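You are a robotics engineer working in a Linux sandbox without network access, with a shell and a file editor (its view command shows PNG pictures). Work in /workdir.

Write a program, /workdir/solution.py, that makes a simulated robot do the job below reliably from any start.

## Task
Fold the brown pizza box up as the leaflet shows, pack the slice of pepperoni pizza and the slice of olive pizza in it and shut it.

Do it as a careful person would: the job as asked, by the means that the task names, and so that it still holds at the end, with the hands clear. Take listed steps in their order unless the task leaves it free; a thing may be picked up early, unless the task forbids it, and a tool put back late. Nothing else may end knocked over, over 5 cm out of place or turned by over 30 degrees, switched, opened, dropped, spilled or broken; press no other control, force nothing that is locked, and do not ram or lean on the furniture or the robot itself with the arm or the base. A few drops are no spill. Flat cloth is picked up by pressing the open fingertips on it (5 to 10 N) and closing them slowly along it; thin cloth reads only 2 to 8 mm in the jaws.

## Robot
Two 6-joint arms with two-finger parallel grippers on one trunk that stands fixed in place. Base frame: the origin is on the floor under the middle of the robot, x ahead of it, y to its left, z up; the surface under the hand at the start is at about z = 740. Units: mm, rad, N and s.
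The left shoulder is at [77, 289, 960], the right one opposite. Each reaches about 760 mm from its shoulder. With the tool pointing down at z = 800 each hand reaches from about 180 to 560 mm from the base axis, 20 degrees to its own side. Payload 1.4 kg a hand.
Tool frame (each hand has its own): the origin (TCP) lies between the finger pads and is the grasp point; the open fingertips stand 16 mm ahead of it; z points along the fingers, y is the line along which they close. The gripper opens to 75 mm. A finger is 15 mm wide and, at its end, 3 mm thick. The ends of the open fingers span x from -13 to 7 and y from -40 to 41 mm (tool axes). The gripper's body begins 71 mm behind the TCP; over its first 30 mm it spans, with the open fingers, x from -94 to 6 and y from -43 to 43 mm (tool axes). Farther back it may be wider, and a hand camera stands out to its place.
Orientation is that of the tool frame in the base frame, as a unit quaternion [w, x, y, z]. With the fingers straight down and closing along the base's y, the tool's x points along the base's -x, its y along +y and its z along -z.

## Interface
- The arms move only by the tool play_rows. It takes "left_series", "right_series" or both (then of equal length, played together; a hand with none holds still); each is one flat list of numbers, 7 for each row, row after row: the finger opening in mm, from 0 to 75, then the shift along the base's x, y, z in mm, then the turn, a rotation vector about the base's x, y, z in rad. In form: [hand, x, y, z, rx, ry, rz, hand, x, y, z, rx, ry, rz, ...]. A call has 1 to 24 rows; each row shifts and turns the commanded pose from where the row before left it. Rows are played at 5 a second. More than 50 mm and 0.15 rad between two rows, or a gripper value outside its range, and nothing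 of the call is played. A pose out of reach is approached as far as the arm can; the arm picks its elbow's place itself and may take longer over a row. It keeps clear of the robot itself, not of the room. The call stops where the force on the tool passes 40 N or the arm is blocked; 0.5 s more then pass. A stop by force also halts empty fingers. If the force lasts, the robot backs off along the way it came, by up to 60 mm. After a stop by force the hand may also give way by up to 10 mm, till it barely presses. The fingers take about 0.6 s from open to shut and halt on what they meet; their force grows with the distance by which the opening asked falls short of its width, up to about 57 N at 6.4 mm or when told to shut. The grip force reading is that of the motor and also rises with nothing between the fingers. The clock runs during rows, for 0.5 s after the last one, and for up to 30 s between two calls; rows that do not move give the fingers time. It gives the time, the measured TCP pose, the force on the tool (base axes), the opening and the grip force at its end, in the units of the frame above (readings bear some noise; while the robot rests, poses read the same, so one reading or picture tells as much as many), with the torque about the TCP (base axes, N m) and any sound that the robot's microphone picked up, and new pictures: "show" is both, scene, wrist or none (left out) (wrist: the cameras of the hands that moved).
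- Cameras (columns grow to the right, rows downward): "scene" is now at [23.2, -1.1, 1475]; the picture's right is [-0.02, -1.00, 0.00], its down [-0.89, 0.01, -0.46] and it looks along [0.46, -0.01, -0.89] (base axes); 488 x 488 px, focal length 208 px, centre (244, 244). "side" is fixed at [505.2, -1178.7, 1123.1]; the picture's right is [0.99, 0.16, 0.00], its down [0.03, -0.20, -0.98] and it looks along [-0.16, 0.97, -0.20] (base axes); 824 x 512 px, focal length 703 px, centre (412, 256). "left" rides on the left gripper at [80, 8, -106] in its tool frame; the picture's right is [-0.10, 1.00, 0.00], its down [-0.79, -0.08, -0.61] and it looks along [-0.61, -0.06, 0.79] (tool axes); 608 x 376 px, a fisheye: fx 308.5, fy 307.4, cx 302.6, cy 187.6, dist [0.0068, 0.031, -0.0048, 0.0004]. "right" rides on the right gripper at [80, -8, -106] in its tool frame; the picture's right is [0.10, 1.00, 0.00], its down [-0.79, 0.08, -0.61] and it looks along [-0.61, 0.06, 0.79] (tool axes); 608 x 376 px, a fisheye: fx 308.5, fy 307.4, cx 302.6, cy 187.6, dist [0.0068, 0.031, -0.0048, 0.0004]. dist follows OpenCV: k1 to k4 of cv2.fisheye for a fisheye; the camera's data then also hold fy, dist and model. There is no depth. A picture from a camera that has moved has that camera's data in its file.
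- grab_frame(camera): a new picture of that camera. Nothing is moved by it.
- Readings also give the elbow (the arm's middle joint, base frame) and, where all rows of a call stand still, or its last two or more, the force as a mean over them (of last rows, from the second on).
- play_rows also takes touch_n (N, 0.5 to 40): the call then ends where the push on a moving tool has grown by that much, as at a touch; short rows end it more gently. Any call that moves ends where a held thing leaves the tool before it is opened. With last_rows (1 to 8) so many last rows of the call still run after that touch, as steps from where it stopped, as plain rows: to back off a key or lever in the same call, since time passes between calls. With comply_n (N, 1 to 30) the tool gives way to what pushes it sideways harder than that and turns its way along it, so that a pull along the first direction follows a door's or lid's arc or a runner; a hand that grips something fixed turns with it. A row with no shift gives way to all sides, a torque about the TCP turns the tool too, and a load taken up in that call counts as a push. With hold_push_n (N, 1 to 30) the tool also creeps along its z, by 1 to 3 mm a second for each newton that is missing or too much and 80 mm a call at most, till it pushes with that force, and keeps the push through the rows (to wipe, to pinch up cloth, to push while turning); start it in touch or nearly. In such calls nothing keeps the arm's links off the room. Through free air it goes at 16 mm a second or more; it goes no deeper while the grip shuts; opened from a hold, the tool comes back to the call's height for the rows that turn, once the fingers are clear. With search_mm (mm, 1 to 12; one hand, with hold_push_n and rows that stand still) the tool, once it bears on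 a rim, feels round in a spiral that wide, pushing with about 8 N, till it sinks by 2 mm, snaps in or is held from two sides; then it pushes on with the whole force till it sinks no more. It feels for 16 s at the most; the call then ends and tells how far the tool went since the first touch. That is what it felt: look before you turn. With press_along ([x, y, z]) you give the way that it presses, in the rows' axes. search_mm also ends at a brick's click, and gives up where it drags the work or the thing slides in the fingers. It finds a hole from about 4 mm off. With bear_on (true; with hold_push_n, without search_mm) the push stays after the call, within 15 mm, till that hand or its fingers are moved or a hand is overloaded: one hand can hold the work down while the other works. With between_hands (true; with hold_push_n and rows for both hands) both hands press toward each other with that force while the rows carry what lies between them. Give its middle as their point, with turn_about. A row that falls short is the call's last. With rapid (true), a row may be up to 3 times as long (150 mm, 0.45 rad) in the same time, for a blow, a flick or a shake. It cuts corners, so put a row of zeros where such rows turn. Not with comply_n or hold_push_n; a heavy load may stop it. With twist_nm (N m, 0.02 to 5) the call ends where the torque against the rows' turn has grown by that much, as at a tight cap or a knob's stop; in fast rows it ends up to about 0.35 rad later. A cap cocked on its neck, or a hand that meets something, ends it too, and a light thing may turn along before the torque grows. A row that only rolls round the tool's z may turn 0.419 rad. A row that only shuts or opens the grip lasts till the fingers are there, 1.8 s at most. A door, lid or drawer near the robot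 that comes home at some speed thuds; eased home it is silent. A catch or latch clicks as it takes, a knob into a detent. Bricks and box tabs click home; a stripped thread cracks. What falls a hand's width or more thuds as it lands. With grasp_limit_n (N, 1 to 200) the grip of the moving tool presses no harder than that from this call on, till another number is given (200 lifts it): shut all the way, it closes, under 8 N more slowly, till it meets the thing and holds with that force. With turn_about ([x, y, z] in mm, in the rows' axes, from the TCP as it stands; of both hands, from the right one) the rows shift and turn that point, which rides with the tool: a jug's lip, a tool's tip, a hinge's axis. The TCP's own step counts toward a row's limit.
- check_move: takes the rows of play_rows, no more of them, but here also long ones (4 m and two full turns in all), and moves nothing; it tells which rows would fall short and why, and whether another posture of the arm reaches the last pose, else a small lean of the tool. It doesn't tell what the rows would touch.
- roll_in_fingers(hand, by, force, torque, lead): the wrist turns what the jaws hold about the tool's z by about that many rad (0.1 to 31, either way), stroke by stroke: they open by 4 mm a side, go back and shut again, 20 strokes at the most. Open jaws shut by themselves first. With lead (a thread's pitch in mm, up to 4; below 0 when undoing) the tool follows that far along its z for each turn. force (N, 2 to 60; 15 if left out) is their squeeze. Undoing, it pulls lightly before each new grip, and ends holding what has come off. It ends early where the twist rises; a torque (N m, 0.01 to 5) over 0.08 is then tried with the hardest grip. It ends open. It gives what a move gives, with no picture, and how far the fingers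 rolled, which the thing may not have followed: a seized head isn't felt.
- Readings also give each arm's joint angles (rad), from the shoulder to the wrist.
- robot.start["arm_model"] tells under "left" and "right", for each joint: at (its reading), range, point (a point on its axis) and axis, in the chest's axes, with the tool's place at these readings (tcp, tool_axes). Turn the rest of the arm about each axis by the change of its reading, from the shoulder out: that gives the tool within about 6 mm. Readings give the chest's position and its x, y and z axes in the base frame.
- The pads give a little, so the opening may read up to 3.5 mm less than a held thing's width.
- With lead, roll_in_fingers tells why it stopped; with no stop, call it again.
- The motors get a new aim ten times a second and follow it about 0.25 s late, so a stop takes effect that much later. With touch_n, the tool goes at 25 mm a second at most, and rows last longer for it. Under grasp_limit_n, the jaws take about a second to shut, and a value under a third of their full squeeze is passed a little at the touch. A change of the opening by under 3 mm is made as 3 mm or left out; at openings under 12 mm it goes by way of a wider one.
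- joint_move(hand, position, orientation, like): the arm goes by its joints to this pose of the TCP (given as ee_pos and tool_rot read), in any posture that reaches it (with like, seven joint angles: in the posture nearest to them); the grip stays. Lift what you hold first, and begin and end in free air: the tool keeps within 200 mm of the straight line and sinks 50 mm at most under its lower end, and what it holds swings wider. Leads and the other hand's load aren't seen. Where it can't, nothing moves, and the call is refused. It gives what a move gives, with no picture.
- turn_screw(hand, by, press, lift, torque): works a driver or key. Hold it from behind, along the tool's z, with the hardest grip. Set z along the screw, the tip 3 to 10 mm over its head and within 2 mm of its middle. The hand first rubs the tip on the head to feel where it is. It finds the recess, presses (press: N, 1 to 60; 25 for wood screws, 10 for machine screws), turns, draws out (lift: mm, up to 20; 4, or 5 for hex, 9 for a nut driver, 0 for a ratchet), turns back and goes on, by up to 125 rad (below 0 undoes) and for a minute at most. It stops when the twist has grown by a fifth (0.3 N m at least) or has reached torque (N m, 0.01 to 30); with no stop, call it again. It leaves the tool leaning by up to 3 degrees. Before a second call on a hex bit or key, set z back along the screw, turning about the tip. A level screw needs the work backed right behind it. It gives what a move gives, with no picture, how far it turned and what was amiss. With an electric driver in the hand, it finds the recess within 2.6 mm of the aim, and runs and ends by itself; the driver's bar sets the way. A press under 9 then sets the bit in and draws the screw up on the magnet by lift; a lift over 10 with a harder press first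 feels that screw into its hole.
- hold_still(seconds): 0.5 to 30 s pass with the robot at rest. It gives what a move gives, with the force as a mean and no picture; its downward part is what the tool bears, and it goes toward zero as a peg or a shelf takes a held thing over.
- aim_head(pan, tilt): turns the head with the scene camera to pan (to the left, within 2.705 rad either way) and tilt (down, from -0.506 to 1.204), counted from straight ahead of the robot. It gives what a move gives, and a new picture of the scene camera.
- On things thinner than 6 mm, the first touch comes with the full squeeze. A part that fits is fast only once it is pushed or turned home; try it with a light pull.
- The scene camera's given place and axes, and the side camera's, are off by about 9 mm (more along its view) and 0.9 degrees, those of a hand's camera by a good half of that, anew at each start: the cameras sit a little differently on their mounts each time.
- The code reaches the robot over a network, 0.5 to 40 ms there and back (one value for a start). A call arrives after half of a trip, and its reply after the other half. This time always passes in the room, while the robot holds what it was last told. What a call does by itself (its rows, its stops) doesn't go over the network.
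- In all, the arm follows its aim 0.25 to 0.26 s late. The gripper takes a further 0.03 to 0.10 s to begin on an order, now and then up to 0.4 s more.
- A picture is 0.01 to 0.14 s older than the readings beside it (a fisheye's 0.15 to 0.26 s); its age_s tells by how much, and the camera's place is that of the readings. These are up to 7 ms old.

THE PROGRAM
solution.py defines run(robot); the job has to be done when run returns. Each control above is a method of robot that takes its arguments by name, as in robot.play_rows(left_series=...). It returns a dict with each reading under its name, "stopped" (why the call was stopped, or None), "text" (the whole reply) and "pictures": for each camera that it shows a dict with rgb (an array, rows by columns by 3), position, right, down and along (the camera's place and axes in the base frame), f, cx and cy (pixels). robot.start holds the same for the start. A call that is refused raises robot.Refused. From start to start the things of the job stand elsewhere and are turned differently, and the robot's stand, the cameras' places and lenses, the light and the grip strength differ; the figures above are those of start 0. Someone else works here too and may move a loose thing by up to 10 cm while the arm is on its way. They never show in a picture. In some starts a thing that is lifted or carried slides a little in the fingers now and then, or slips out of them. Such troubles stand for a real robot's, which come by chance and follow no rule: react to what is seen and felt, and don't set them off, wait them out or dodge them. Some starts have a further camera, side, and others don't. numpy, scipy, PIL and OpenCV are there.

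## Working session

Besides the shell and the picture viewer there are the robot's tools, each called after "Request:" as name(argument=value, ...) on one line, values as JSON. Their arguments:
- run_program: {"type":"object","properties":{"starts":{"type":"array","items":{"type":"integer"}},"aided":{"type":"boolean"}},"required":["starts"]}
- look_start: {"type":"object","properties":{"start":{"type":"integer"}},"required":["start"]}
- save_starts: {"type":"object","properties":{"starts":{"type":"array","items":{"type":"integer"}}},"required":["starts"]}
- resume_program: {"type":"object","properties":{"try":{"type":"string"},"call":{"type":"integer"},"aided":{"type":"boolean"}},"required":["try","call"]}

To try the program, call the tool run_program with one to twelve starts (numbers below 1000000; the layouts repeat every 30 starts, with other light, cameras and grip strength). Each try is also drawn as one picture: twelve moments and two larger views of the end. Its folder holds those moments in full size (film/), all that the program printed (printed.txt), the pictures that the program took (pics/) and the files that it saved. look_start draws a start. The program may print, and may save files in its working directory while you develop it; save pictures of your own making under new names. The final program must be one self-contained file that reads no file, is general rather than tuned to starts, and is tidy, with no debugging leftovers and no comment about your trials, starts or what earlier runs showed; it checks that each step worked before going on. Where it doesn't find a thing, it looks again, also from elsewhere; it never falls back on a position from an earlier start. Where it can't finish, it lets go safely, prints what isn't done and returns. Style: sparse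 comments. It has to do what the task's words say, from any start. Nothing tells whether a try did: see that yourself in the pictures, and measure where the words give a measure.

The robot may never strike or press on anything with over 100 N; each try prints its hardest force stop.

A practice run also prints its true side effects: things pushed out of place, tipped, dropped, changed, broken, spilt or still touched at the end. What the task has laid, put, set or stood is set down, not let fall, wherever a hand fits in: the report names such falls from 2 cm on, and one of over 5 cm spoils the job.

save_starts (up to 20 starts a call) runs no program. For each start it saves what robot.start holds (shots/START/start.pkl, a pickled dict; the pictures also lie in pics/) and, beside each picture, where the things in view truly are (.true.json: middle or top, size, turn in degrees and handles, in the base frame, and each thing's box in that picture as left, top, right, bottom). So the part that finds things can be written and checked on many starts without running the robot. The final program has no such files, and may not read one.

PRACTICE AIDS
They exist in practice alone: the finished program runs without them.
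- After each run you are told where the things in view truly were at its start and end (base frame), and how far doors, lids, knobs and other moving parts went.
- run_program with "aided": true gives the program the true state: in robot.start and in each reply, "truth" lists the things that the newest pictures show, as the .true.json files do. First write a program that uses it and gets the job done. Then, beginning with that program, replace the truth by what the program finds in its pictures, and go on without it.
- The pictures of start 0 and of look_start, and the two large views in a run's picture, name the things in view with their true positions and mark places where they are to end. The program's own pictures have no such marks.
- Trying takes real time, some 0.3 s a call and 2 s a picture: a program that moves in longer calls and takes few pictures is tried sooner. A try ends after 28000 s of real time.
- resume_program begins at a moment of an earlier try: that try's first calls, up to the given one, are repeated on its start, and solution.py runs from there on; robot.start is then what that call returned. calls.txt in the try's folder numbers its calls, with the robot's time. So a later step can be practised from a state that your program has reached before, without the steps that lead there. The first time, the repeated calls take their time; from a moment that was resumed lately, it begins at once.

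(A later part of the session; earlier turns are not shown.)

```bash
cd /workdir && cat src/b_arm.py; cat dev/harness.py; cat dev/ev.py; cat /tmp/g1.py
```

```text
LINK_MASS = vec(1.47, 0.98, 0.47, 0.40, 0.75)
STIFFNESS = vec(80, 80, 80, 10, 10, 10) * 1e3
JOINT_MARGIN = vec(0.1, 0.1, 0.1, 0.08, 0.1, 0.06)
HOME = vec(0.4, 0.7, 1.5, 0.9, 1.57, 0.0)


class Arm:
    """One arm: its error model, its planned rows, and the pose that it was last told."""

    # Joint offsets, joint gains, backlash, shift of the base, shift and turn of the camera.
    MEAN = np.r_[np.zeros(12), vec(-3, -1, 0, -1, 0, -1.5) / 1e3, np.zeros(9)]
    SPREAD = np.r_[vec(20, 25, 25, 45, 45, 50) / 1e3, np.full(6, 0.01), np.full(6, 0.0012),
                   2, 2, 4, np.full(3, 6.0), np.full(3, 0.009)]

    def __init__(self, start, side):
        self.side, self.sign = side, 1 if side == "left" else -1
        self.chain = Chain(start, side)
        self.errors = self.MEAN.copy()
        self.read(start)
        self.told = self.chain.pose(self.q)
        self.q_told, self.q_plan = self.q.copy(), self.q.copy()
        self.drift, self.trail, self.rows = np.zeros(6), np.zeros((2, 6)), []
        self.opening, self.push, self.load = 75.0, np.zeros(6), None
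        view = View(start["pictures"][side], side)
        w, x, y, z = start[side + "_tool_rot"]
        r = Rotation.from_quat([x, y, z, w]).as_matrix()
        self.mount = r.T @ (view.p - start[side + "_ee_pos"]) - TIP * Z, r.T @ view.r

    def read(self, reply):
        self.q = np.array(reply[self.side + "_joint angles"])[JOINTS]
        self.width = reply[self.side + "_width"]
        self.force = vec(*reply.get(self.side + "_mean force", reply[self.side + "_force"]))

    def true_joints(self, q, errors):
        return q + errors[:6] + errors[6:12] * (q - HOME) + errors[12:18] * self.drift

    def pose(self, q=None, errors=None):
        errors = self.errors if errors is None else errors
        p, r = self.chain.pose(self.true_joints(self.q if q is None else q, errors))
        return p + errors[18:21], r

    def lag(self):
        return self.pose(self.q_plan)[0] - self.pose()[0]

    def balls(self, q, opening=None):
        opening = self.opening if opening is None else opening
        return self.chain.balls(self.true_joints(q, self.errors), opening) + self.errors[18:21]

    def camera(self, q=None, errors=None):
        errors = self.errors if errors is None else errors
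        p, r = self.pose(q, errors)
        return p + r @ (self.mount[0] + errors[21:24]), r @ rot_exp(errors[24:]) @ self.mount[1]

    def solve(self, p, r):
        """Joint readings for stacked true poses, and the room (rad) to the nearest limit."""
        e, chain = self.errors, self.chain
        q, spare = chain.solve(p - e[18:21], r)
        q = (q - self.true_joints(np.zeros(6), e)) / (1 + e[6:12])
        room = np.minimum(q - chain.low, chain.high - q) - JOINT_MARGIN
        return q, np.minimum(room.min(-1), (spare - 6) / 100)

    def dead_band(self, q):
        """How far each joint trails its aim through friction."""
        p, r, points, axes = self.chain.frames(q)
        centres = np.vstack([(points[1:4] + points[2:5]) / 2, points[5], p + r @ vec(-35, 0, -100)])
        load = abs(LINK_MASS @ cross(centres - points[1], 9.81e-3 * Z) @ axes[1])
        return vec(5, 3 + 2.1 * load, 15, 13, 10, 9) / 1e3

    def lead(self, q):
        band = self.dead_band(q) + np.where(self.drift > 0, *self.trail)
        return self.drift * band + self.chain.torques(q, self.push) / STIFFNESS

    def last_aim(self):
        return self.rows[-1][0] if self.rows else self.q_told

    def add_aim(self, aim):
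        aim = np.clip(aim, self.chain.low + 0.03, self.chain.high - 0.03)
        last = self.last_aim()
        (p0, r0), (p1, r1) = self.chain.pose(last), self.chain.pose(aim)
        count = int(max(norm(p1 - p0) / 45, norm(rot_log(r1 @ r0.T)) / 0.135)) + 1
        self.rows += [(last + (aim - last) * (i + 1) / count, self.opening) for i in range(count)]

    def add(self, q):
        self.drift = np.clip(self.drift + (q - self.q_plan) / 0.002, -1, 1)
        self.q_plan = q
        self.add_aim(q + self.lead(q))

    def line(self, p=None, r=None, opening=None, push=None, step=30.0, rows=1):
        """Plan a straight move of the fingertips; push is the force to press with at its end."""
        p0, r0 = self.pose(self.q_plan)
        p, r = p0 if p is None else p, r0 if r is None else r
        spin = rot_log(r @ r0.T)
        pushes = self.push, self.push if push is None else np.r_[push, 0, 0, 0][:6]
        openings = self.opening, self.opening if opening is None else opening
        harder = norm(pushes[1][:3]) - norm(pushes[0][:3])
        count = int(np.ceil(max(rows, norm(p - p0) / step, norm(spin) / 0.11, harder / 3)))
        for t in np.arange(1, count + 1) / count:
            self.push = pushes[0] + (pushes[1] - pushes[0]) * t
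            self.opening = openings[0] + (openings[1] - openings[0]) * t
            q, room = self.solve(p0 + (p - p0) * t, rot_exp(spin * t) @ r0)
            if room < -0.25:
                raise Failed(f"a pose is out of the {self.side} arm's reach")
            self.add(q)

    def shift(self, by, **options):
        self.line(self.pose(self.q_plan)[0] + by, **options)

    def withdraw(self, distance, opening=None):
        """Stop pressing, open, and draw the fingers back along themselves."""
        self.line(push=np.zeros(3), rows=2)
        if opening is not None:
            self.grip(opening)
        self.shift(-distance * self.pose(self.q_plan)[1][:, 2], step=15)

    def retreat(self):
        """Let go and draw back as far as the arm can, along the fingers and then upward."""
        with suppress(Failed):
            self.withdraw(30, min(75, self.width + 25) if self.width > 1.5 else None)
        with suppress(Failed):
            self.shift(45 * Z, step=15)

    def grip(self, opening, rows=3):
        self.opening = opening
        self.wait(rows)

    def wait(self, rows):
        self.rows += [(self.last_aim(), self.opening)] * rows

    def trim(self):
        """Learn from what the joints still lack, and plan a row that takes it up."""
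        error = self.q_plan - self.q
        self.trail += np.array([self.drift > 0.9, self.drift < -0.9]) * error * self.drift
        self.trail = np.clip(self.trail, -0.4 * self.dead_band(self.q), 0.6 * self.dead_band(self.q))
        self.drift = np.where(np.abs(error) > 0.003, np.sign(error), self.drift)
        self.add_aim(self.q_plan + self.lead(self.q_plan))

    def series(self, count):
        self.wait(max(0, count - len(self.rows)))
        values = []
        for self.q_told, opening in self.rows[:count]:
            p, r = self.chain.pose(self.q_told)
            shift = p - TIP * r[:, 2] - self.told[0] + TIP * self.told[1][:, 2]
            values += [np.clip(opening, 0, 75), *shift, *rot_log(r @ self.told[1].T)]
            self.told = p, r
        del self.rows[:count]
        return [float(v) for v in values]

    def resume(self, rows):
        """Go on with these rows from where a stop has left the arm."""
        aim, opening = rows[0]
        self.rows = [(q, opening) for q in np.linspace(self.q_told, aim, 9)[1:]] + rows[1:]

    def forget_plan(self):
        self.rows, self.push, self.drift = [], np.zeros(6), np.zeros(6)
        self.q_plan = self.q.copy()
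import pickle,time,os,builtins,traceback
np.set_printoptions(precision=1,suppress=True,linewidth=200)
def print(*a,**k):
    with open('log.txt','a') as f: builtins.print(*a,file=f)
TN={'front':'front wall','top':'wall top','inner':'inner wall','back':'back wall','lid':'lid','flap':'lid flap'}
for _s,_n in((1,'right'),(-1,'left')):
    TN.update({('side',_s):_n+' side',('front ear',_s):_n+' front ear',('back ear',_s):_n+' back ear',('wing',_s):_n+' lid wing'})
def short(n): return n if isinstance(n,str) else ''.join(w[0] for w in n[0].split())+('+' if n[1]>0 else '-')
class Abort(Exception): pass
class Spy:
    KNOWN=('stopped','text','clock','truth','pictures','taken','chest','head pan','left_','right_','left joints allow','right joints allow','stops so far')
    def __init__(s,robot,n=0):
        s.r=robot;s.start=robot.start;s.Refused=robot.Refused;s.n=n;s.A={};s.job=None;s.note(robot.start)
    def note(s,r):
        s.clock=r.get('clock',0);s.last=r;s.T={t['name']:t for t in r.get('truth',[])}
        s.live={h:s.T['brown pizza box '+TN[h]]['now'] for h in HINGES if 'brown pizza box '+TN[h] in s.T}
        ch={h:v for h,v in s.live.items() if abs(v-s.A.get(h,0))>1.5};s.A.update(ch);return ch
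    def place(s):
        b=s.T.get('brown pizza box')
        if not b: return None
        a=[(np.array(s.T['brown pizza box '+TN[h]]['pivot'][:2]),PANELS[h][1][:2]) for h in('front','back',('side',1),('side',-1)) if h in s.live]+[(np.array(b['centre'][:2]),np.zeros(2))]
        return least_squares(lambda x:np.r_[np.concatenate([x[:2]+turn(Z,x[2])[:2,:2]@q-p for p,q in a]),deg(x[2])-b['yaw']],[*b['centre'][:2],rad(b['yaw'])]).x
    def __getattr__(s,name):
        f=getattr(s.r,name)
        def g(**kw):
            try: r=f(**kw)
            except s.Refused as e:
                print('! refused',name,e);raise
            s.n+=1;ch=s.note(r)
            if r.get('stopped'): print(f'! {s.n}',r['stopped'][:110])
            for k in r:
                if not k.startswith(s.KNOWN): print(f'! {s.n}',k,str(r[k])[:120])
            if name=='play_rows' and s.job:
                st=[x for x in traceback.extract_stack()[:-2] if x.name not in('settle','visit','look','glance','viewpoint','insist','still_picture','box_picture')][-1];b=s.T.get('brown pizza box',{});B=turn(Z,s.job.box.x[2]);o=''
                for a in s.job.arms.values():
                    a.read(r)
                    if a.side+'_series' in kw: o+=f" {a.side[0]}{np.round((a.pose()[0]-vec(*s.job.box.x[:2],741.4))@B)} lag{a.lag()@B} w{a.width} g{r.get(a.side+'_grip_force')} F{np.round(a.force@B)}"
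                print(f'    {s.n} {st.name}:{st.lineno}{re.sub(r"  +"," ",o)} |',' '.join(f'{short(h)}={v:.0f}' for h,v in ch.items()),*map(int,b.get('centre',[])),b.get('yaw'),b.get('tilt'))
            if STRICT and ('held thing' not in (r.get('stopped') or 'held thing') or any('out of reach' in k for k in r)): raise Abort('stop')
            return r
        return g
class Dev(Job):
    offset=None
    def picture(s,camera):
        v=super().picture(camera);r=s.robot;os.makedirs('v',exist_ok=True);pic=dict(r.last['pictures'][camera]);cv2.imwrite(f'v/{r.n:04d}_{camera}.jpg',pic.pop('rgb')[...,::-1],[1,97,cv2.IMWRITE_JPEG_SAMPLING_FACTOR,0x111111])
        v.rec=dict(n=r.n,cam=camera,pic=pic,x=s.box.x.copy(),cov=s.box.cov.astype('f8'),arms={k:(a.q,a.drift,a.width) for k,a in s.arms.items()},live=r.live,A=dict(r.A),place=r.place(),offset=s.offset,board=s.board,T={k:t for k,t in r.T.items() if 'pizza box ' not in k or 'leaflet' in k},by=[x.name for x in traceback.extract_stack()[-7:-1] if x.name not in('glance','still_picture')],hinges=None)
        pickle.dump(v.rec,open(f'v/{r.n:04d}.pkl','wb'));return v
    def track(s,view,hinges=(),held=False):
        view.rec.update(hinges=hinges,held=held,fixed=set(s.box.fixed));pickle.dump(view.rec,open(f'v/{view.rec["n"]:04d}.pkl','wb'))
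        w=s.box.locate(view,hinges,held);ok=w>0.3;r=s.robot;o=f'  L{r.n} {view.name[0]} {"ok" if ok else "NO"}{w:.2f}';t=r.place();bad=False
        if t is not None and s.offset is not None:
            e=(s.box.place-t-s.offset)*vec(1,1,57.3);o+=f' e{e}'
            if np.abs(e*vec(1,1,2)).max()>7:
                bad=True
                if RESCUE: s.box.adopt(np.r_[t+s.offset,s.box.folds,view.rec['x'][17:]],s.box.cov)
        for h,v in r.live.items():
            d=s.box.angle(h)-v
            if h in hinges or abs(d)>4: o+=f' {short(h)}={v:.0f}{d:+.0f}'
            if abs(d)>4:
                bad|=abs(d)>9
                if RESCUE: s.box.expect(h,v,1.5)
        print(o,'BAD' if bad else '');return ok or RESCUE
    def turned_out(s,arm,hoped,*feared):
        real=s.box.recognise;r=s.robot
        def spied(view,states):
            view.rec.update(states=states,fixed=set(s.box.fixed));pickle.dump(view.rec,open(f'v/{view.rec["n"]:04d}.pkl','wb'))
            st=real(view,states);t=r.place()
            print(f'  L{r.n} recognise',None if st is None else states.index(st),'' if t is None or s.offset is None else (s.box.place-t-s.offset)*vec(1,1,57.3),*[f'{short(h)}={s.box.angle(h):.0f}/{r.A.get(h,0):.0f}' for h in hoped]);return st
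        s.box.recognise=spied
        try: return super().turned_out(arm,hoped,*feared)
        finally: del s.box.recognise
    def true_slice(s,kind):
        t=s.robot.T.get(f'slice of {kind} pizza')
        if t is None or s.offset is None: return None
        p=vec(*t['centre'][:2],0)-vec(*s.origin[:2],0);return vec(*(turn(Z,s.offset[2])@p)[:2]+s.origin[:2]+s.offset[:2],rad(t['yaw'])+s.offset[2])
    def survey(s):
        ok=super().survey();print('  survey',ok);r=s.robot;t=r.place()
        if t is not None: s.origin=t;s.offset=s.box.place-t;print('  offset',s.offset*vec(1,1,57.3))
        print('  box',s.box.place*vec(1,1,57.3),'board',s.board*vec(1,1,57.3),'leaflet',s.things[0][0],'edge',s.edge[0][0].round(),s.edge[1]);return ok
    def prepare(s,*a,**k):
        t=time.process_time();o=super().prepare(*a,**k);n=len(o)//2
        print('  plan',s.box.place*vec(1,1,57.3),*[f'{x.side[0]}:{type(w).__name__}'+','.join(f'{k[:3]}{np.round(v)}' for k,v in vars(w).items() if k in('offset','flip','pitch','along','lean','heading','twist','grip','berth','cost')) for x,w in zip(o[:n],o[n:])],f'{time.process_time()-t:.0f}s');return o
    def carry(s,arm,way,path):
        print('  carry',arm.side[0],getattr(way,'wall','drag'),path[0]*vec(1,1,57.3),path[-1]*vec(1,1,57.3));super().carry(arm,way,path)
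    def report(s,e):
        s.planner.caution=0 if isinstance(e,OutOfReach) else min(s.planner.caution+5,12)
        print('!',s.robot.n,'FAILED',str(e)[:50],*[f'{x.name}:{x.lineno}' for x in traceback.extract_tb(e.__traceback__)][1:])
        if STRICT: raise Abort('failed')
    def check_surroundings(s,views):
        old=s.board,s.leaflet;super().check_surroundings(views)
        for n,a,b in zip(('board','leaflet'),old,(s.board,s.leaflet)):
            if a is not None and a is not b: print('!',s.robot.n,'MOVED',n,a,b)
def flat(o): return {k:v for k,v in vars(o).items() if k not in('robot','arms','left','right','box','chain','planner')}
def run(robot):
    spy=Spy(robot);first=0;key=tuple(robot.start['left_joint angles'])+tuple(robot.start['right_joint angles'])+(robot.start['clock'],)
    if robot.start['clock']>1:
        import glob
        C=[pickle.load(open(f,'rb')) for f in glob.glob('/workdir/runs/*/ck*.key')];_,run_,k=min((np.abs(np.array(c[0])-key).sum(),c[1],c[2]) for c in C)
        f=[f for f in glob.glob('/workdir/runs/*/ck*.key') if pickle.load(open(f,'rb'))[1:]==(run_,k)][0]
        spy.n,first,spy.start,spy.A,D=pickle.load(open(f[:-3]+'pkl','rb'));job=Dev(spy);print('RESUMED',f)
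        for o,d in zip((job,job.left,job.right,job.box),D): vars(o).update(d)
        job.things=[leaflet_block(job.leaflet),*board_blocks(job.board)]
    else: job=Dev(spy)
    real=find_slice
    def spied(view,kind,floor,*a):
        p,m=real(view,kind,floor,*a);t=job.true_slice(kind);e=None if t is None else vec(*(p-t)[:2],deg(wrap(p[2]-t[2])));print(f'  S{spy.n}',kind,p*vec(1,1,57.3),f'{m:.2f}',e)
        return (t,1) if RESCUE and t is not None and np.abs(e).max()>14 else (p,m)
    globals()['find_slice']=spied
    real2=gauge_slice
    def spied2(view,kind,place,floor):
        p,m,h=real2(view,kind,place,floor);t=job.true_slice(kind);T=spy.T.get(f'slice of {kind} pizza',{})
        view.rec.update(gauge=(kind,place,floor));pickle.dump(view.rec,open(f'v/{view.rec["n"]:04d}.pkl','wb'))
        print(f'  G{spy.n}',kind,f'{m:.2f} rise {h:.1f} floor {floor:.0f} moved',within(place,p)*vec(1,1,57.3),'err',None if t is None else vec(*(p-t)[:2],deg(wrap(p[2]-t[2]))),T.get('centre',[0,0,749])[2]-749,T.get('tilt'));return p,m,h
    globals()['gauge_slice']=spied2
    spy.job=job;uid=time.time()
    try:
        for i,step in enumerate(job.steps()):
            if i<first: continue
            if i>=LAST: break
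            if i>first:
                job.left.wait(1);job.play();r=spy.last
                pickle.dump((tuple(r['left_joint angles'])+tuple(r['right_joint angles'])+(r['clock'],),uid,i),open(f'ck{i}.key','wb'))
                pickle.dump((spy.n,i,dict(spy.start,pictures={k:dict(p,rgb=p['rgb'][:2,:2]) for k,p in spy.start['pictures'].items()}),spy.A,[flat(o) for o in(job,job.left,job.right,job.box)]),open(f'ck{i}.pkl','wb'))
            print(f'STEP {i} call {spy.n} {spy.clock:.0f}s cpu{time.process_time():.0f}',step[0]);job.achieve(*step)
        job.finish()
        print('END done',spy.n,spy.clock)
    except Exception as e:
        print('END',spy.n,repr(e),[f'{x.name}:{x.lineno}' for x in traceback.extract_tb(e.__traceback__)][1:])
        if not STRICT: job.finish()
    spy.grab_frame(camera='scene');print('FINAL',' '.join(f'{short(h)}={v:.0f}' for h,v in {**spy.A,**spy.live}.items()))
"""Offline access to recorded pictures."""
import os;os.environ['OMP_NUM_THREADS']=os.environ['OPENBLAS_NUM_THREADS']='1'
exec(open('/workdir/dev/ld.py').read())
cv2.setNumThreads(1)
def short(n): return n if isinstance(n,str) else ''.join(w[0] for w in n[0].split())+('+' if n[1]>0 else '-')
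class Fake:
    class Refused(Exception): pass
    def play_rows(s,**k): return {}
    def grab_frame(s,camera): return {'pictures':{camera:s.pic}}
_J={}
def job_of(run):
    if run not in _J:
        f=Fake();f.start=pickle.load(open(sorted(glob.glob(run+'/ck*.pkl') or glob.glob('/workdir/runs/*'+run[run.rindex('_'):]+'/ck*.pkl'))[0],'rb'))[2];_J[run]=Job(f)
    return _J[run]
def load(path):
    if not path.endswith('pkl'):
        a,b,c=path.split(':');path=f'/workdir/runs/{int(a):03d}_start{b}/v/{int(c):04d}.pkl'
    rec=pickle.load(open(path,'rb'));job=job_of(path[:path.index('/v/')])
    rec['id']=':'.join(str(int(v)) for v in re.findall(r'(\d+)_start(\d+)/v/(\d+)',path)[0])
    job.robot.pic=dict(rec['pic'],rgb=cv2.imread(path[:-4]+'_'+rec['cam']+'.jpg')[...,::-1].copy())
    job.box.adopt(rec['x'].copy(),rec['cov'].copy())
    for k,(q,d,w) in rec['arms'].items(): a=job.arms[k];a.q=a.q_plan=q;a.drift=d;a.width=w
    job.board=rec.get('board')
    if job.board is None:
        run=path[:path.index('/v/')];job.board=pickle.load(open(sorted(glob.glob(run+'/ck*.pkl') or glob.glob('/workdir/runs/*'+run[run.rindex('_'):]+'/ck*.pkl'))[0],'rb'))[4][0]['board']
    job.box.fixed=rec.get('fixed',set());job.still_picture=lambda a:job.picture(a.side)
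    return job,job.picture('scene') if rec['cam']=='scene' else job.box_picture(job.arms[rec['cam']]),rec
def draw(view,frames,col=(0,255,0),im=None,k=1):
    im=cv2.resize(view.rgb,None,fx=k,fy=k,interpolation=cv2.INTER_CUBIC) if im is None else im
    for j,(name,(p,r)) in enumerate(frames.items()):
        o=p+PANELS[name][3]@r.T
        for a,b in zip(o,np.roll(o,-1,0)):
            P=a+(b-a)*np.linspace(0,1,int(norm(b-a)/3)+2)[:,None];h=cast(frames,view.p,unit(P-view.p));h[:,j]=np.inf
            for u in view.pixel(P[h.min(1)>norm(P-view.p,axis=1)-2]):
                if view.inside(u,0): u=((u+.5)*k).astype(int);im[u[1]:u[1]+2,u[0]:u[0]+2]=col
    return im
def label(im,t):
    cv2.putText(im,t,(4,16),0,.55,(0,0,0),3);cv2.putText(im,t,(4,16),0,.55,(255,255,0),1);return im
def paths(pat='06[1-4]*'): return sorted(glob.glob(f'/workdir/runs/{pat}/v/*.pkl'))
def ck(run,i):
    n,first,start,A,D=pickle.load(open(f'/workdir/runs/{run}/ck{i}.pkl','rb'));f=Fake();f.start=start;job=Job(f)
    for o,d in zip((job,job.left,job.right,job.box),D): vars(o).update(d)
    return job
def relook(i,k=1):
    job,v,rec=load(i);job.box.fixed=rec.get('fixed',set());f0=job.box.frames();im=draw(v,f0,(0,128,255),k=k)
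    w=job.box.locate(v,rec['hinges'] or (),rec.get('held',False));x=job.box.x
    e=' '.join(f'{short(h)}={a:.0f}{job.box.angle(h)-a:+.0f}' for h,a in rec['live'].items() if abs(job.box.angle(h)-a)>4)
    print(i,f'{w:.2f}',None if rec['place'] is None else np.round((job.box.place-rec['place']-rec['offset'])*vec(1,1,57.3),1),e)
    return label(draw(v,job.box.frames(),im=im,k=k) if w>.3 else im,i)
exec(open('/workdir/dev/ev.py').read())
ims=[]
for i in ('69:60:759','69:60:767','69:76:608','69:76:616','69:78:735','69:78:745','69:78:653','69:78:663'):
    job,v,rec=load(i);kind,place,floor=rec['gauge'];k=3
    P=v.pixel(placed(place,np.vstack([SLICE_RIM,TOPPINGS])+Z*(floor+SLICE_TOP)));c=P[-3:].mean(0)
    im=cv2.resize(v.rgb,None,fx=k,fy=k,interpolation=cv2.INTER_CUBIC)
    for u in P: cv2.circle(im,tuple(int(x) for x in (u+.5)*k),3,(0,255,0),-1)
    im=cv2.getRectSubPix(im,(720,720),tuple(c*k));ims.append(label(cv2.resize(im,(360,360),interpolation=cv2.INTER_AREA),i))
cv2.imwrite('/workdir/dev/o.png',np.vstack([np.hstack(ims[:4]),np.hstack(ims[4:])])[...,::-1])
```

```bash
cd /workdir && sed -n 1,275p src/a_geo.py | grep -n "class View" ; awk '/^class View/,/^def panel_frames|^PANELS|^CARD/' src/a_geo.py | head -90; grep -h "  G[0-9]" runs/069_*/log.txt | awk '{print}' | cut -c1-150 | head -100
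```

```text
147:class View:
class View:
    """One picture with its lens and its camera's pose."""

    def __init__(self, picture, name):
        self.name, self.rgb = name, np.asarray(picture["rgb"])
        self.p = vec(*picture["position"])
        axes = np.array([picture["right"], picture["down"], picture["along"]], float)
        self.r = Rotation.from_matrix(axes.T).as_matrix()
        self.given = self.p, self.r
        self.focal = vec(picture["f"], picture.get("fy", picture["f"]))
        self.centre = vec(picture["cx"], picture["cy"]) - 0.5
        self.fisheye = picture.get("model") == "fisheye"
        self.dist = np.r_[np.ravel(picture.get("dist", [])), np.zeros(5)]
        self.smooth = cv2.GaussianBlur(self.rgb.astype("f4"), (0, 0), 0.7)
        self.warmth, self.light = self.smooth[..., 0] - self.smooth[..., 2], self.smooth.mean(2)
        self.free = np.ones(self.rgb.shape[:2], "u1")

    @cached_property
    def tint(self):
        """Above 0 for card and wood, below 0 for other things, 0 where it is too dark to tell."""
        red, blue = self.smooth[..., 0], self.smooth[..., 2]
        warm = self.warmth / (red + blue + 10)
        plain = min(np.percentile(warm[red >= min(60, red.max())], 12), 0.12)
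        tint = (warm - plain - np.interp(red, [235, 255], [0.15, 0.08])) / 0.06
        return np.where((red > 60) | (tint > 0.9), tint, 0) * self.free

    @cached_property
    def green(self):
        return np.log(self.smooth[..., 1] + 10)

    @cached_property
    def brown(self):
        return np.clip(self.tint, -1, 1)

    @cached_property
    def solid(self):
        """Like brown, but 0 along the borders of the card."""
        return np.minimum(self.brown, np.maximum(cv2.erode(self.brown, np.ones((7, 7), "u1")), 0))

    def bend(self, angle):
        return angle * np.polyval([*self.dist[3::-1], 1], angle * angle)

    def pixel(self, points):
        c = (points - self.p) @ self.r
        if self.fisheye:
            radius = np.hypot(c[..., 0], c[..., 1]) + 1e-9
            flat = c[..., :2] * (self.bend(np.arctan2(radius, c[..., 2])) / radius)[..., None]
        else:
            flat = c[..., :2] / np.maximum(c[..., 2:], 1e-3)
        return flat * self.focal + self.centre

    def ray(self, pixels):
        flat = (np.asarray(pixels, float) - self.centre) / self.focal
        radius = norm(flat, axis=-1, keepdims=True) + 1e-9
        angles = np.linspace(0, 1.6, 400)
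        angle = np.interp(radius, self.bend(angles), angles) if self.fisheye else np.arctan(radius)
        return np.concatenate([flat / radius * np.sin(angle), np.cos(angle)], -1) @ self.r.T

    def ground(self, pixels, height):
        ray = self.ray(pixels)
        return self.p + ray * (height - self.p[2]) / np.minimum(ray[..., 2:], -1e-3)

    def inside(self, pixels, border=3):
        rows, cols = self.rgb.shape[:2]
        return ((pixels >= border) & (pixels <= vec(cols, rows) - 1 - border)).all(-1)

    def pick(self, image, points, outside=0.0):
        pixels = self.pixel(points)
        inside = self.inside(pixels, 0)
        index = np.round(pixels * inside[..., None]).astype(int)
        return np.where(inside, image[index[..., 1], index[..., 0]], outside)

    def paint(self, image, points, value):
        points = points[unit(points - self.p) @ self.r[:, 2] > 0.1]
        if len(points):
            cv2.fillConvexPoly(image, cv2.convexHull(np.int32(self.pixel(points) + 0.5)), value)


def mirrored(half):
    return half + [(-x, y) for x, y in half[::-1]]


def cut_panels():
    """name: parent, a point on the crease, the way out from it, outline (flat, anticlockwise)."""
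    panels = {
        "base": (None, (0, 0), (0, 0), mirrored([(86.5, -91.5), (86.5, 91.5)])),
        "front": ("base", (0, -91.5), (0, -1), mirrored([(88, -139.7), (88, -91.5)])),
        "top": ("front", (0, -139.7), (0, -1), mirrored([(84, -146.5), (84, -139.7)])),
        "inner": ("top", (0, -146.5), (0, -1), mirrored(
            [(30, -191), (32, -193.7), (64, -193.7), (65.5, -191), (81.7, -191), (84, -146.5)])),
  G754 olive 0.89 rise -3.0 floor 12 moved [1.2 0.4 0.3] err [-4.9 -0.3 -0.5] 12.0 0
  G759 olive 0.90 rise -2.3 floor 12 moved [-0.2 -0.3 -0.4] err [-4.7 -0.7 -1. ] 12.0 0
  G767 olive 0.64 rise -14.6 floor 29 moved [ 2.  -5.1 -1.6] err [ 1.2 -3.7 -2. ] 32.0 2
  G788 olive 0.89 rise -3.3 floor 12 moved [0.1 0.3 0.3] err [-6.8  0.8 -0.5] 12.0 0
  G791 olive 0.89 rise -2.8 floor 12 moved [ 0.4 -0.2 -0.7] err [-6.3  1.  -1.2] 12.0 0
  G799 olive 0.54 rise -22.3 floor 30 moved [ 1.2 -6.8  1.1] err [-2.3 -3.2  0.6] 32.0 0
  G821 olive 0.87 rise -5.5 floor 12 moved [ 1.  -0.8  0.5] err [-6.  -0.3 -0.5] 12.0 0
  G824 olive 0.87 rise -5.4 floor 12 moved [-0.5  0.9 -0.7] err [-7.  -0.1 -1.2] 12.0 0
  G832 olive 0.65 rise -14.9 floor 34 moved [ 1.4 -4.9 -0.6] err [-1.8 -2.  -0.8] 36.0 0
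  G852 olive 0.88 rise -5.0 floor 12 moved [-0.2  0.2 -0.5] err [-5.5 -0.  -1.4] 12.0 0
  G855 olive 0.88 rise -3.4 floor 12 moved [ 0.7 -0.5  0.9] err [-4.6  0.1 -0.5] 12.0 0
  G862 olive 0.58 rise -18.3 floor 34 moved [ 0.7 -4.8  0.5] err [-0.2 -2.8 -0.2] 35.0 1
  G884 olive 0.89 rise -3.7 floor 12 moved [-0.2  0.   0.2] err [-4.2 -0.5 -0.4] 12.0 0
  G888 olive 0.89 rise -3.5 floor 12 moved [-0.1  0.9 -0.5] err [-4.9 -0.  -0.9] 12.0 0
  G896 olive 0.67 rise -13.7 floor 32 moved [ 0.1 -3.1 -2.5] err [-1.2 -3.1 -2.4] 34.0 5
  G902 olive 0.50 rise -14.0 floor 81 moved [ 0.9 -0.4  0.3] err [ 4.5 -1.7 -1.6] 78.0 4
  G982 pepperoni 0.95 rise -1.3 floor 12 moved [-1.  -0.4 -0.2] err [-5.6 -0.  -0.7] 12.0 0
  G985 pepperoni 0.93 rise -0.8 floor 12 moved [ 0.1 -0.9 -0.1] err [-6.3  0.5 -0.8] 12.0 0
  G993 pepperoni 0.84 rise -8.4 floor 32 moved [0.3 4.6 2. ] err [-1.7 -2.5  1.1] 35.0 0
  G999 pepperoni 0.79 rise -7.3 floor 82 moved [0.1 0.3 0.7] err [ 8.6 -3.5  1.2] 82.0 1
  G628 olive 0.91 rise -0.7 floor 12 moved [-0.4 -1.6 -0.2] err [-2.  -1.  -1.5] 12.0 0
  G632 olive 0.89 rise -0.7 floor 12 moved [ 0.5 -0.1 -0.3] err [-1.7 -0.5 -1.7] 12.0 0
  G639 olive 0.68 rise -13.7 floor 33 moved [ 2.4 -4.  -0.3] err [ 4.6 -0.8 -2.2] 34.0 1
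  G658 olive 0.86 rise 0.7 floor 12 moved [ 0.7  1.6 -0.1] err [-0.6 -1.6 -0.7] 12.0 0
  G662 olive 0.78 rise 1.5 floor 12 moved [-0.3 -0.4  0.3] err [-0.2 -2.  -0.4] 12.0 0
  G670 olive 0.57 rise -9.2 floor 33 moved [ 0.9 -3.1 -0.3] err [ 8.4 -3.8 -0.5] 34.0 1
  G691 olive 0.87 rise 0.8 floor 12 moved [ 0.5  0.5 -0.7] err [-0.5 -2.  -1.4] 12.0 0
  G695 olive 0.80 rise 1.0 floor 12 moved [-0.6 -1.   0.8] err [ 0.3 -2.9 -0.5] 12.0 0
  G702 olive 0.61 rise -10.7 floor 31 moved [ 0.6 -9.   0. ] err [ 8.5 -3.7  0. ] 33.0 0
  G725 olive 0.85 rise 0.7 floor 12 moved [0.6 0.7 0.9] err [ 0.3 -1.7 -0.4] 12.0 0
  G729 olive 0.79 rise 1.0 floor 12 moved [ 0.1  0.4 -1.1] err [-0.1 -1.5 -1.5] 12.0 0
  G738 olive 0.52 rise -13.1 floor 30 moved [-0.2 -4.2  0.5] err [ 7.6 -5.   0.2] 31.0 1
  G768 olive 0.92 rise -0.0 floor 12 moved [ 0.2 -0.8  0.2] err [-1.9 -0.7 -0.7] 12.0 0
  G771 olive 0.91 rise -0.3 floor 12 moved [ 0.3 -0.1 -0.4] err [-1.8 -0.5 -1.1] 12.0 0
  G779 olive 0.73 rise -12.2 floor 33 moved [ 1.4 -5.4 -1.2] err [ 4.2 -0.5 -1.1] 35.0 1
  G785 olive 0.57 rise -12.7 floor 77 moved [ 0.6 -0.9  1.1] err [ 5.7 -3.  -1. ] 77.0 1
  G830 pepperoni 0.94 rise 1.1 floor 12 moved [-0.7 -1.5 -0.9] err [-1.3 -1.3 -0.7] 12.0 0
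  G836 pepperoni 0.93 rise 2.1 floor 12 moved [ 1.5  0.1 -0.5] err [-1.6 -2.8 -1.2] 12.0 0
  G846 pepperoni 0.82 rise -2.7 floor 29 moved [0.9 3.8 0.2] err [ 4.2 -2.8 -1.2] 31.0 1
  G852 pepperoni 0.74 rise -4.5 floor 78 moved [-0.1  0.1  1.8] err [ 4.1 -4.9 -0.3] 77.0 0
  G693 olive 0.91 rise 0.3 floor 12 moved [ 0.1 -0.9 -1.1] err [ 2.1 -2.9 -1.6] 12.0 0
  G697 olive 0.88 rise 0.6 floor 12 moved [-0.8  1.3  0.4] err [ 0.7 -3.6 -1.2] 12.0 0
  G704 olive 0.71 rise -9.7 floor 32 moved [ 1.9 -5.6  0.8] err [ 6.8 -2.  -1.2] 32.0 1
  G727 olive 0.91 rise -0.3 floor 12 moved [ 0.   0.3 -0.6] err [-0.1 -0.5 -1.3] 12.0 0
  G730 olive 0.88 rise 0.5 floor 12 moved [ 0.7 -0.7 -0.5] err [ 0.6  0.2 -1.8] 12.0 0
  G737 olive 0.67 rise -11.1 floor 29 moved [ 2.8 -7.2  0.4] err [ 7.9  0.9 -1.3] 30.0 1
  G758 olive 0.91 rise -0.3 floor 12 moved [-0.7  0.2 -0.7] err [ 0.1 -2.6 -1.4] 12.0 0
  G762 olive 0.88 rise 0.9 floor 12 moved [-0.3 -0.8 -0.3] err [ 0.9 -2.9 -1.7] 12.0 0
  G769 olive 0.66 rise -11.5 floor 31 moved [ 2.  -7.7 -0.5] err [ 8.2 -1.3 -1.6] 33.0 0
  G604 olive 0.85 rise 0.0 floor 12 moved [ 0.4 -0.7 -0.2] err [-2.1 -4.9 -1. ] 12.0 0
  G608 olive 0.78 rise -0.2 floor 12 moved [-1.  -0.5 -0.4] err [-1.6 -3.9 -1.4] 12.0 0
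  G616 olive 0.58 rise -7.7 floor 32 moved [0.2 4.7 1.2] err [ 3.1 -8.9  0.5] 33.0 0
  G640 olive 0.87 rise -0.3 floor 12 moved [ 2.1 -0.  -0.2] err [-2.4 -3.9 -0.9] 12.0 0
  G646 olive 0.78 rise 1.0 floor 12 moved [-0.7 -0.4  0.3] err [-2.1 -3.1 -0.6] 12.0 0
  G653 olive 0.58 rise -6.7 floor 25 moved [-1.9  7.4  1.6] err [ 4.8 -8.8  2.1] 26.0 0
  G693 olive 0.80 rise -1.5 floor 12 moved [ 1.  -0.3 -0.6] err [-6.3  0.3 -1. ] 12.0 0
  G698 olive 0.77 rise 0.2 floor 12 moved [-1.5 -0.4 -0.5] err [-5.3  1.5 -1.5] 12.0 0
  G708 olive 0.40 rise -11.6 floor 28 moved [ 1.4 -3.3 -1.2] err [-8.5  4.6 -0.7] 29.0 0
  G729 olive 0.74 rise -0.8 floor 12 moved [-0.2 -0.8 -0.6] err [-6.5  1.4 -0.6] 12.0 0
  G732 olive 0.72 rise -0.4 floor 12 moved [-0.5 -0.4  0.1] err [-6.3  2.  -0.5] 12.0 0
  G739 olive 0.38 rise -12.0 floor 34 moved [ 1.  -6.4 -0.8] err [-9.   5.9 -1.8] 36.0 0
  G761 olive 0.74 rise -1.0 floor 12 moved [ 0.3 -0.4  0.4] err [-6.   0.9 -1. ] 12.0 0
  G764 olive 0.72 rise -0.8 floor 12 moved [-0.3  0.2  0. ] err [-5.6  0.9 -0.9] 12.0 0
  G774 olive 0.44 rise -13.7 floor 35 moved [ 1.7 -2.5 -0.6] err [-7.2  2.8 -1.2] 32.0 1
  G794 olive 0.74 rise -0.7 floor 12 moved [-1.5 -0.6 -0.8] err [-5.4  1.  -1.3] 12.0 0
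  G797 olive 0.69 rise -0.4 floor 12 moved [-0.4 -0.2  0.2] err [-5.1  1.4 -1.1] 12.0 0
  G807 olive 0.38 rise -14.8 floor 38 moved [ 2.6 -5.4 -1.6] err [-9.5  4.1 -2.4] 37.0 0
  G828 olive 0.88 rise -0.0 floor 12 moved [-1.9 -0.1 -0.6] err [-6.   3.2 -1. ] 12.0 0
  G833 olive 0.86 rise -0.1 floor 12 moved [ 0.2 -0.5  0.2] err [-6.4  3.5 -0.8] 12.0 0
  G841 olive 0.46 rise 1.5 floor 32 moved [ 1.9  6.1 12.1] err [-5.7 -0.9 10.3] 23.0 1
  G861 olive 0.75 rise -1.5 floor 12 moved [-0.7  0.1 -1.2] err [-6.6  0.8 -1.1] 12.0 0
  G865 olive 0.68 rise -0.3 floor 12 moved [0.4 0.4 0.1] err [-6.7  0.3 -1. ] 12.0 0
  G872 olive 0.36 rise -12.7 floor 32 moved [ 1.3 -5.3 -1.8] err [-9.8  4.2 -1.6] 34.0 1
  G893 olive 0.75 rise -0.3 floor 12 moved [-1.4  0.1 -1. ] err [-5.2  0.6 -1.3] 12.0 0
  G896 olive 0.67 rise -0.3 floor 12 moved [-0.3 -0.5 -0. ] err [-5.3  1.2 -1.3] 12.0 0
  G906 olive 0.35 rise 4.2 floor 35 moved [ 2.5 -2.8 14. ] err [-8.9  2.1 13.6] 34.0 0
  G927 olive 0.76 rise -1.0 floor 12 moved [ 0.1 -1.3 -0.6] err [-6.5  1.4 -0.9] 12.0 0
  G930 olive 0.74 rise -0.1 floor 12 moved [-0.7 -0.5  0. ] err [-6.1  2.2 -0.9] 12.0 0
  G938 olive 0.39 rise -10.5 floor 31 moved [ 1.9 -1.9 -1.2] err [-7.7  2.8 -2.1] 33.0 1
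  G963 olive 0.77 rise -1.1 floor 12 moved [0.2 0.1 0.1] err [-5.6  0.6 -0.7] 12.0 0
  G967 olive 0.71 rise -0.8 floor 12 moved [ 0.1 -0.1  0.8] err [-5.8  0.7  0.1] 12.0 0
  G977 olive 0.38 rise -16.3 floor 29 moved [ 1.7 -5.2 -3.7] err [-9.5  4.7 -3.4] 29.0 0
  G999 olive 0.89 rise -0.4 floor 12 moved [-1.3 -1.2 -0. ] err [-6.7  2.7 -1.2] 12.0 0
  G1003 olive 0.88 rise -0.5 floor 12 moved [ 0.  -0.2  0. ] err [-6.8  2.8 -1.2] 12.0 0
  G1010 olive 0.56 rise -12.8 floor 31 moved [ 2.7 -6.7  0.3] err [-12.5   6.5   0. ] 34.0 0
  G1032 olive 0.75 rise -0.5 floor 12 moved [ 0.1  0.4 -0.6] err [-5.9  1.  -0.5] 12.0 0
  G1036 olive 0.74 rise -0.4 floor 12 moved [-0.4 -0.4 -0.9] err [-5.8  1.6 -1.3] 12.0 0
  G1044 olive 0.40 rise -14.5 floor 34 moved [ 1.9 -7.4 -2.5] err [-9.8  5.2 -2.5] 35.0 0
  G1066 olive 0.76 rise 0.5 floor 12 moved [-0.8 -0.1 -0.2] err [-5.3  1.8 -1.3] 12.0 0
  G1069 olive 0.71 rise -0.7 floor 12 moved [0.3 0.2 0.1] err [-5.4  1.5 -1.2] 12.0 0
  G1076 olive 0.40 rise -12.6 floor 34 moved [ 1.9 -4.8 -1.7] err [-8.7  4.1 -2.8] 35.0 0
  G647 pepperoni 0.95 rise -0.9 floor 12 moved [-0.2 -4.   0.8] err [-3.8  4.4  0.4] 12.0 0
  G653 pepperoni 0.95 rise 0.1 floor 12 moved [ 0.1  0.2 -0.3] err [-3.9  4.2  0.1] 12.0 0
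  G663 pepperoni 0.86 rise -9.4 floor 29 moved [ 1.  -6.7  0.3] err [-3.4 10.6  0.2] 32.0 1
  G669 pepperoni 0.81 rise -9.8 floor 87 moved [-0.4  0.4 -0.3] err [-7.1  8.1 -0.1] 85.0 1
  G729 olive 0.84 rise -3.3 floor 12 moved [ 0.9 -0.2  0.8] err [-3.9 -2.8 -0.6] 12.0 0
  G735 olive 0.74 rise -3.2 floor 12 moved [-0.2  0.  -0.6] err [-4.1 -2.8 -1.2] 12.0 0
  G745 olive 0.38 rise -18.9 floor 26 moved [ 2.1 -3.6  1.3] err [-2.8 -6.2 -0.4] 26.0 1
  G772 olive 0.85 rise -2.4 floor 12 moved [ 2.1 -3.  -0.4] err [-2.5 -4.1 -0.6] 12.0 0
  G777 olive 0.75 rise -2.0 floor 12 moved [-0.9  2.   0.2] err [-3.7 -2.3 -0.4] 12.0 0
```

```bash
cd /workdir && export OMP_NUM_THREADS=1; rm -f dev/o.png; python3 /tmp/g1.py && echo ok
```

```text
ok
```

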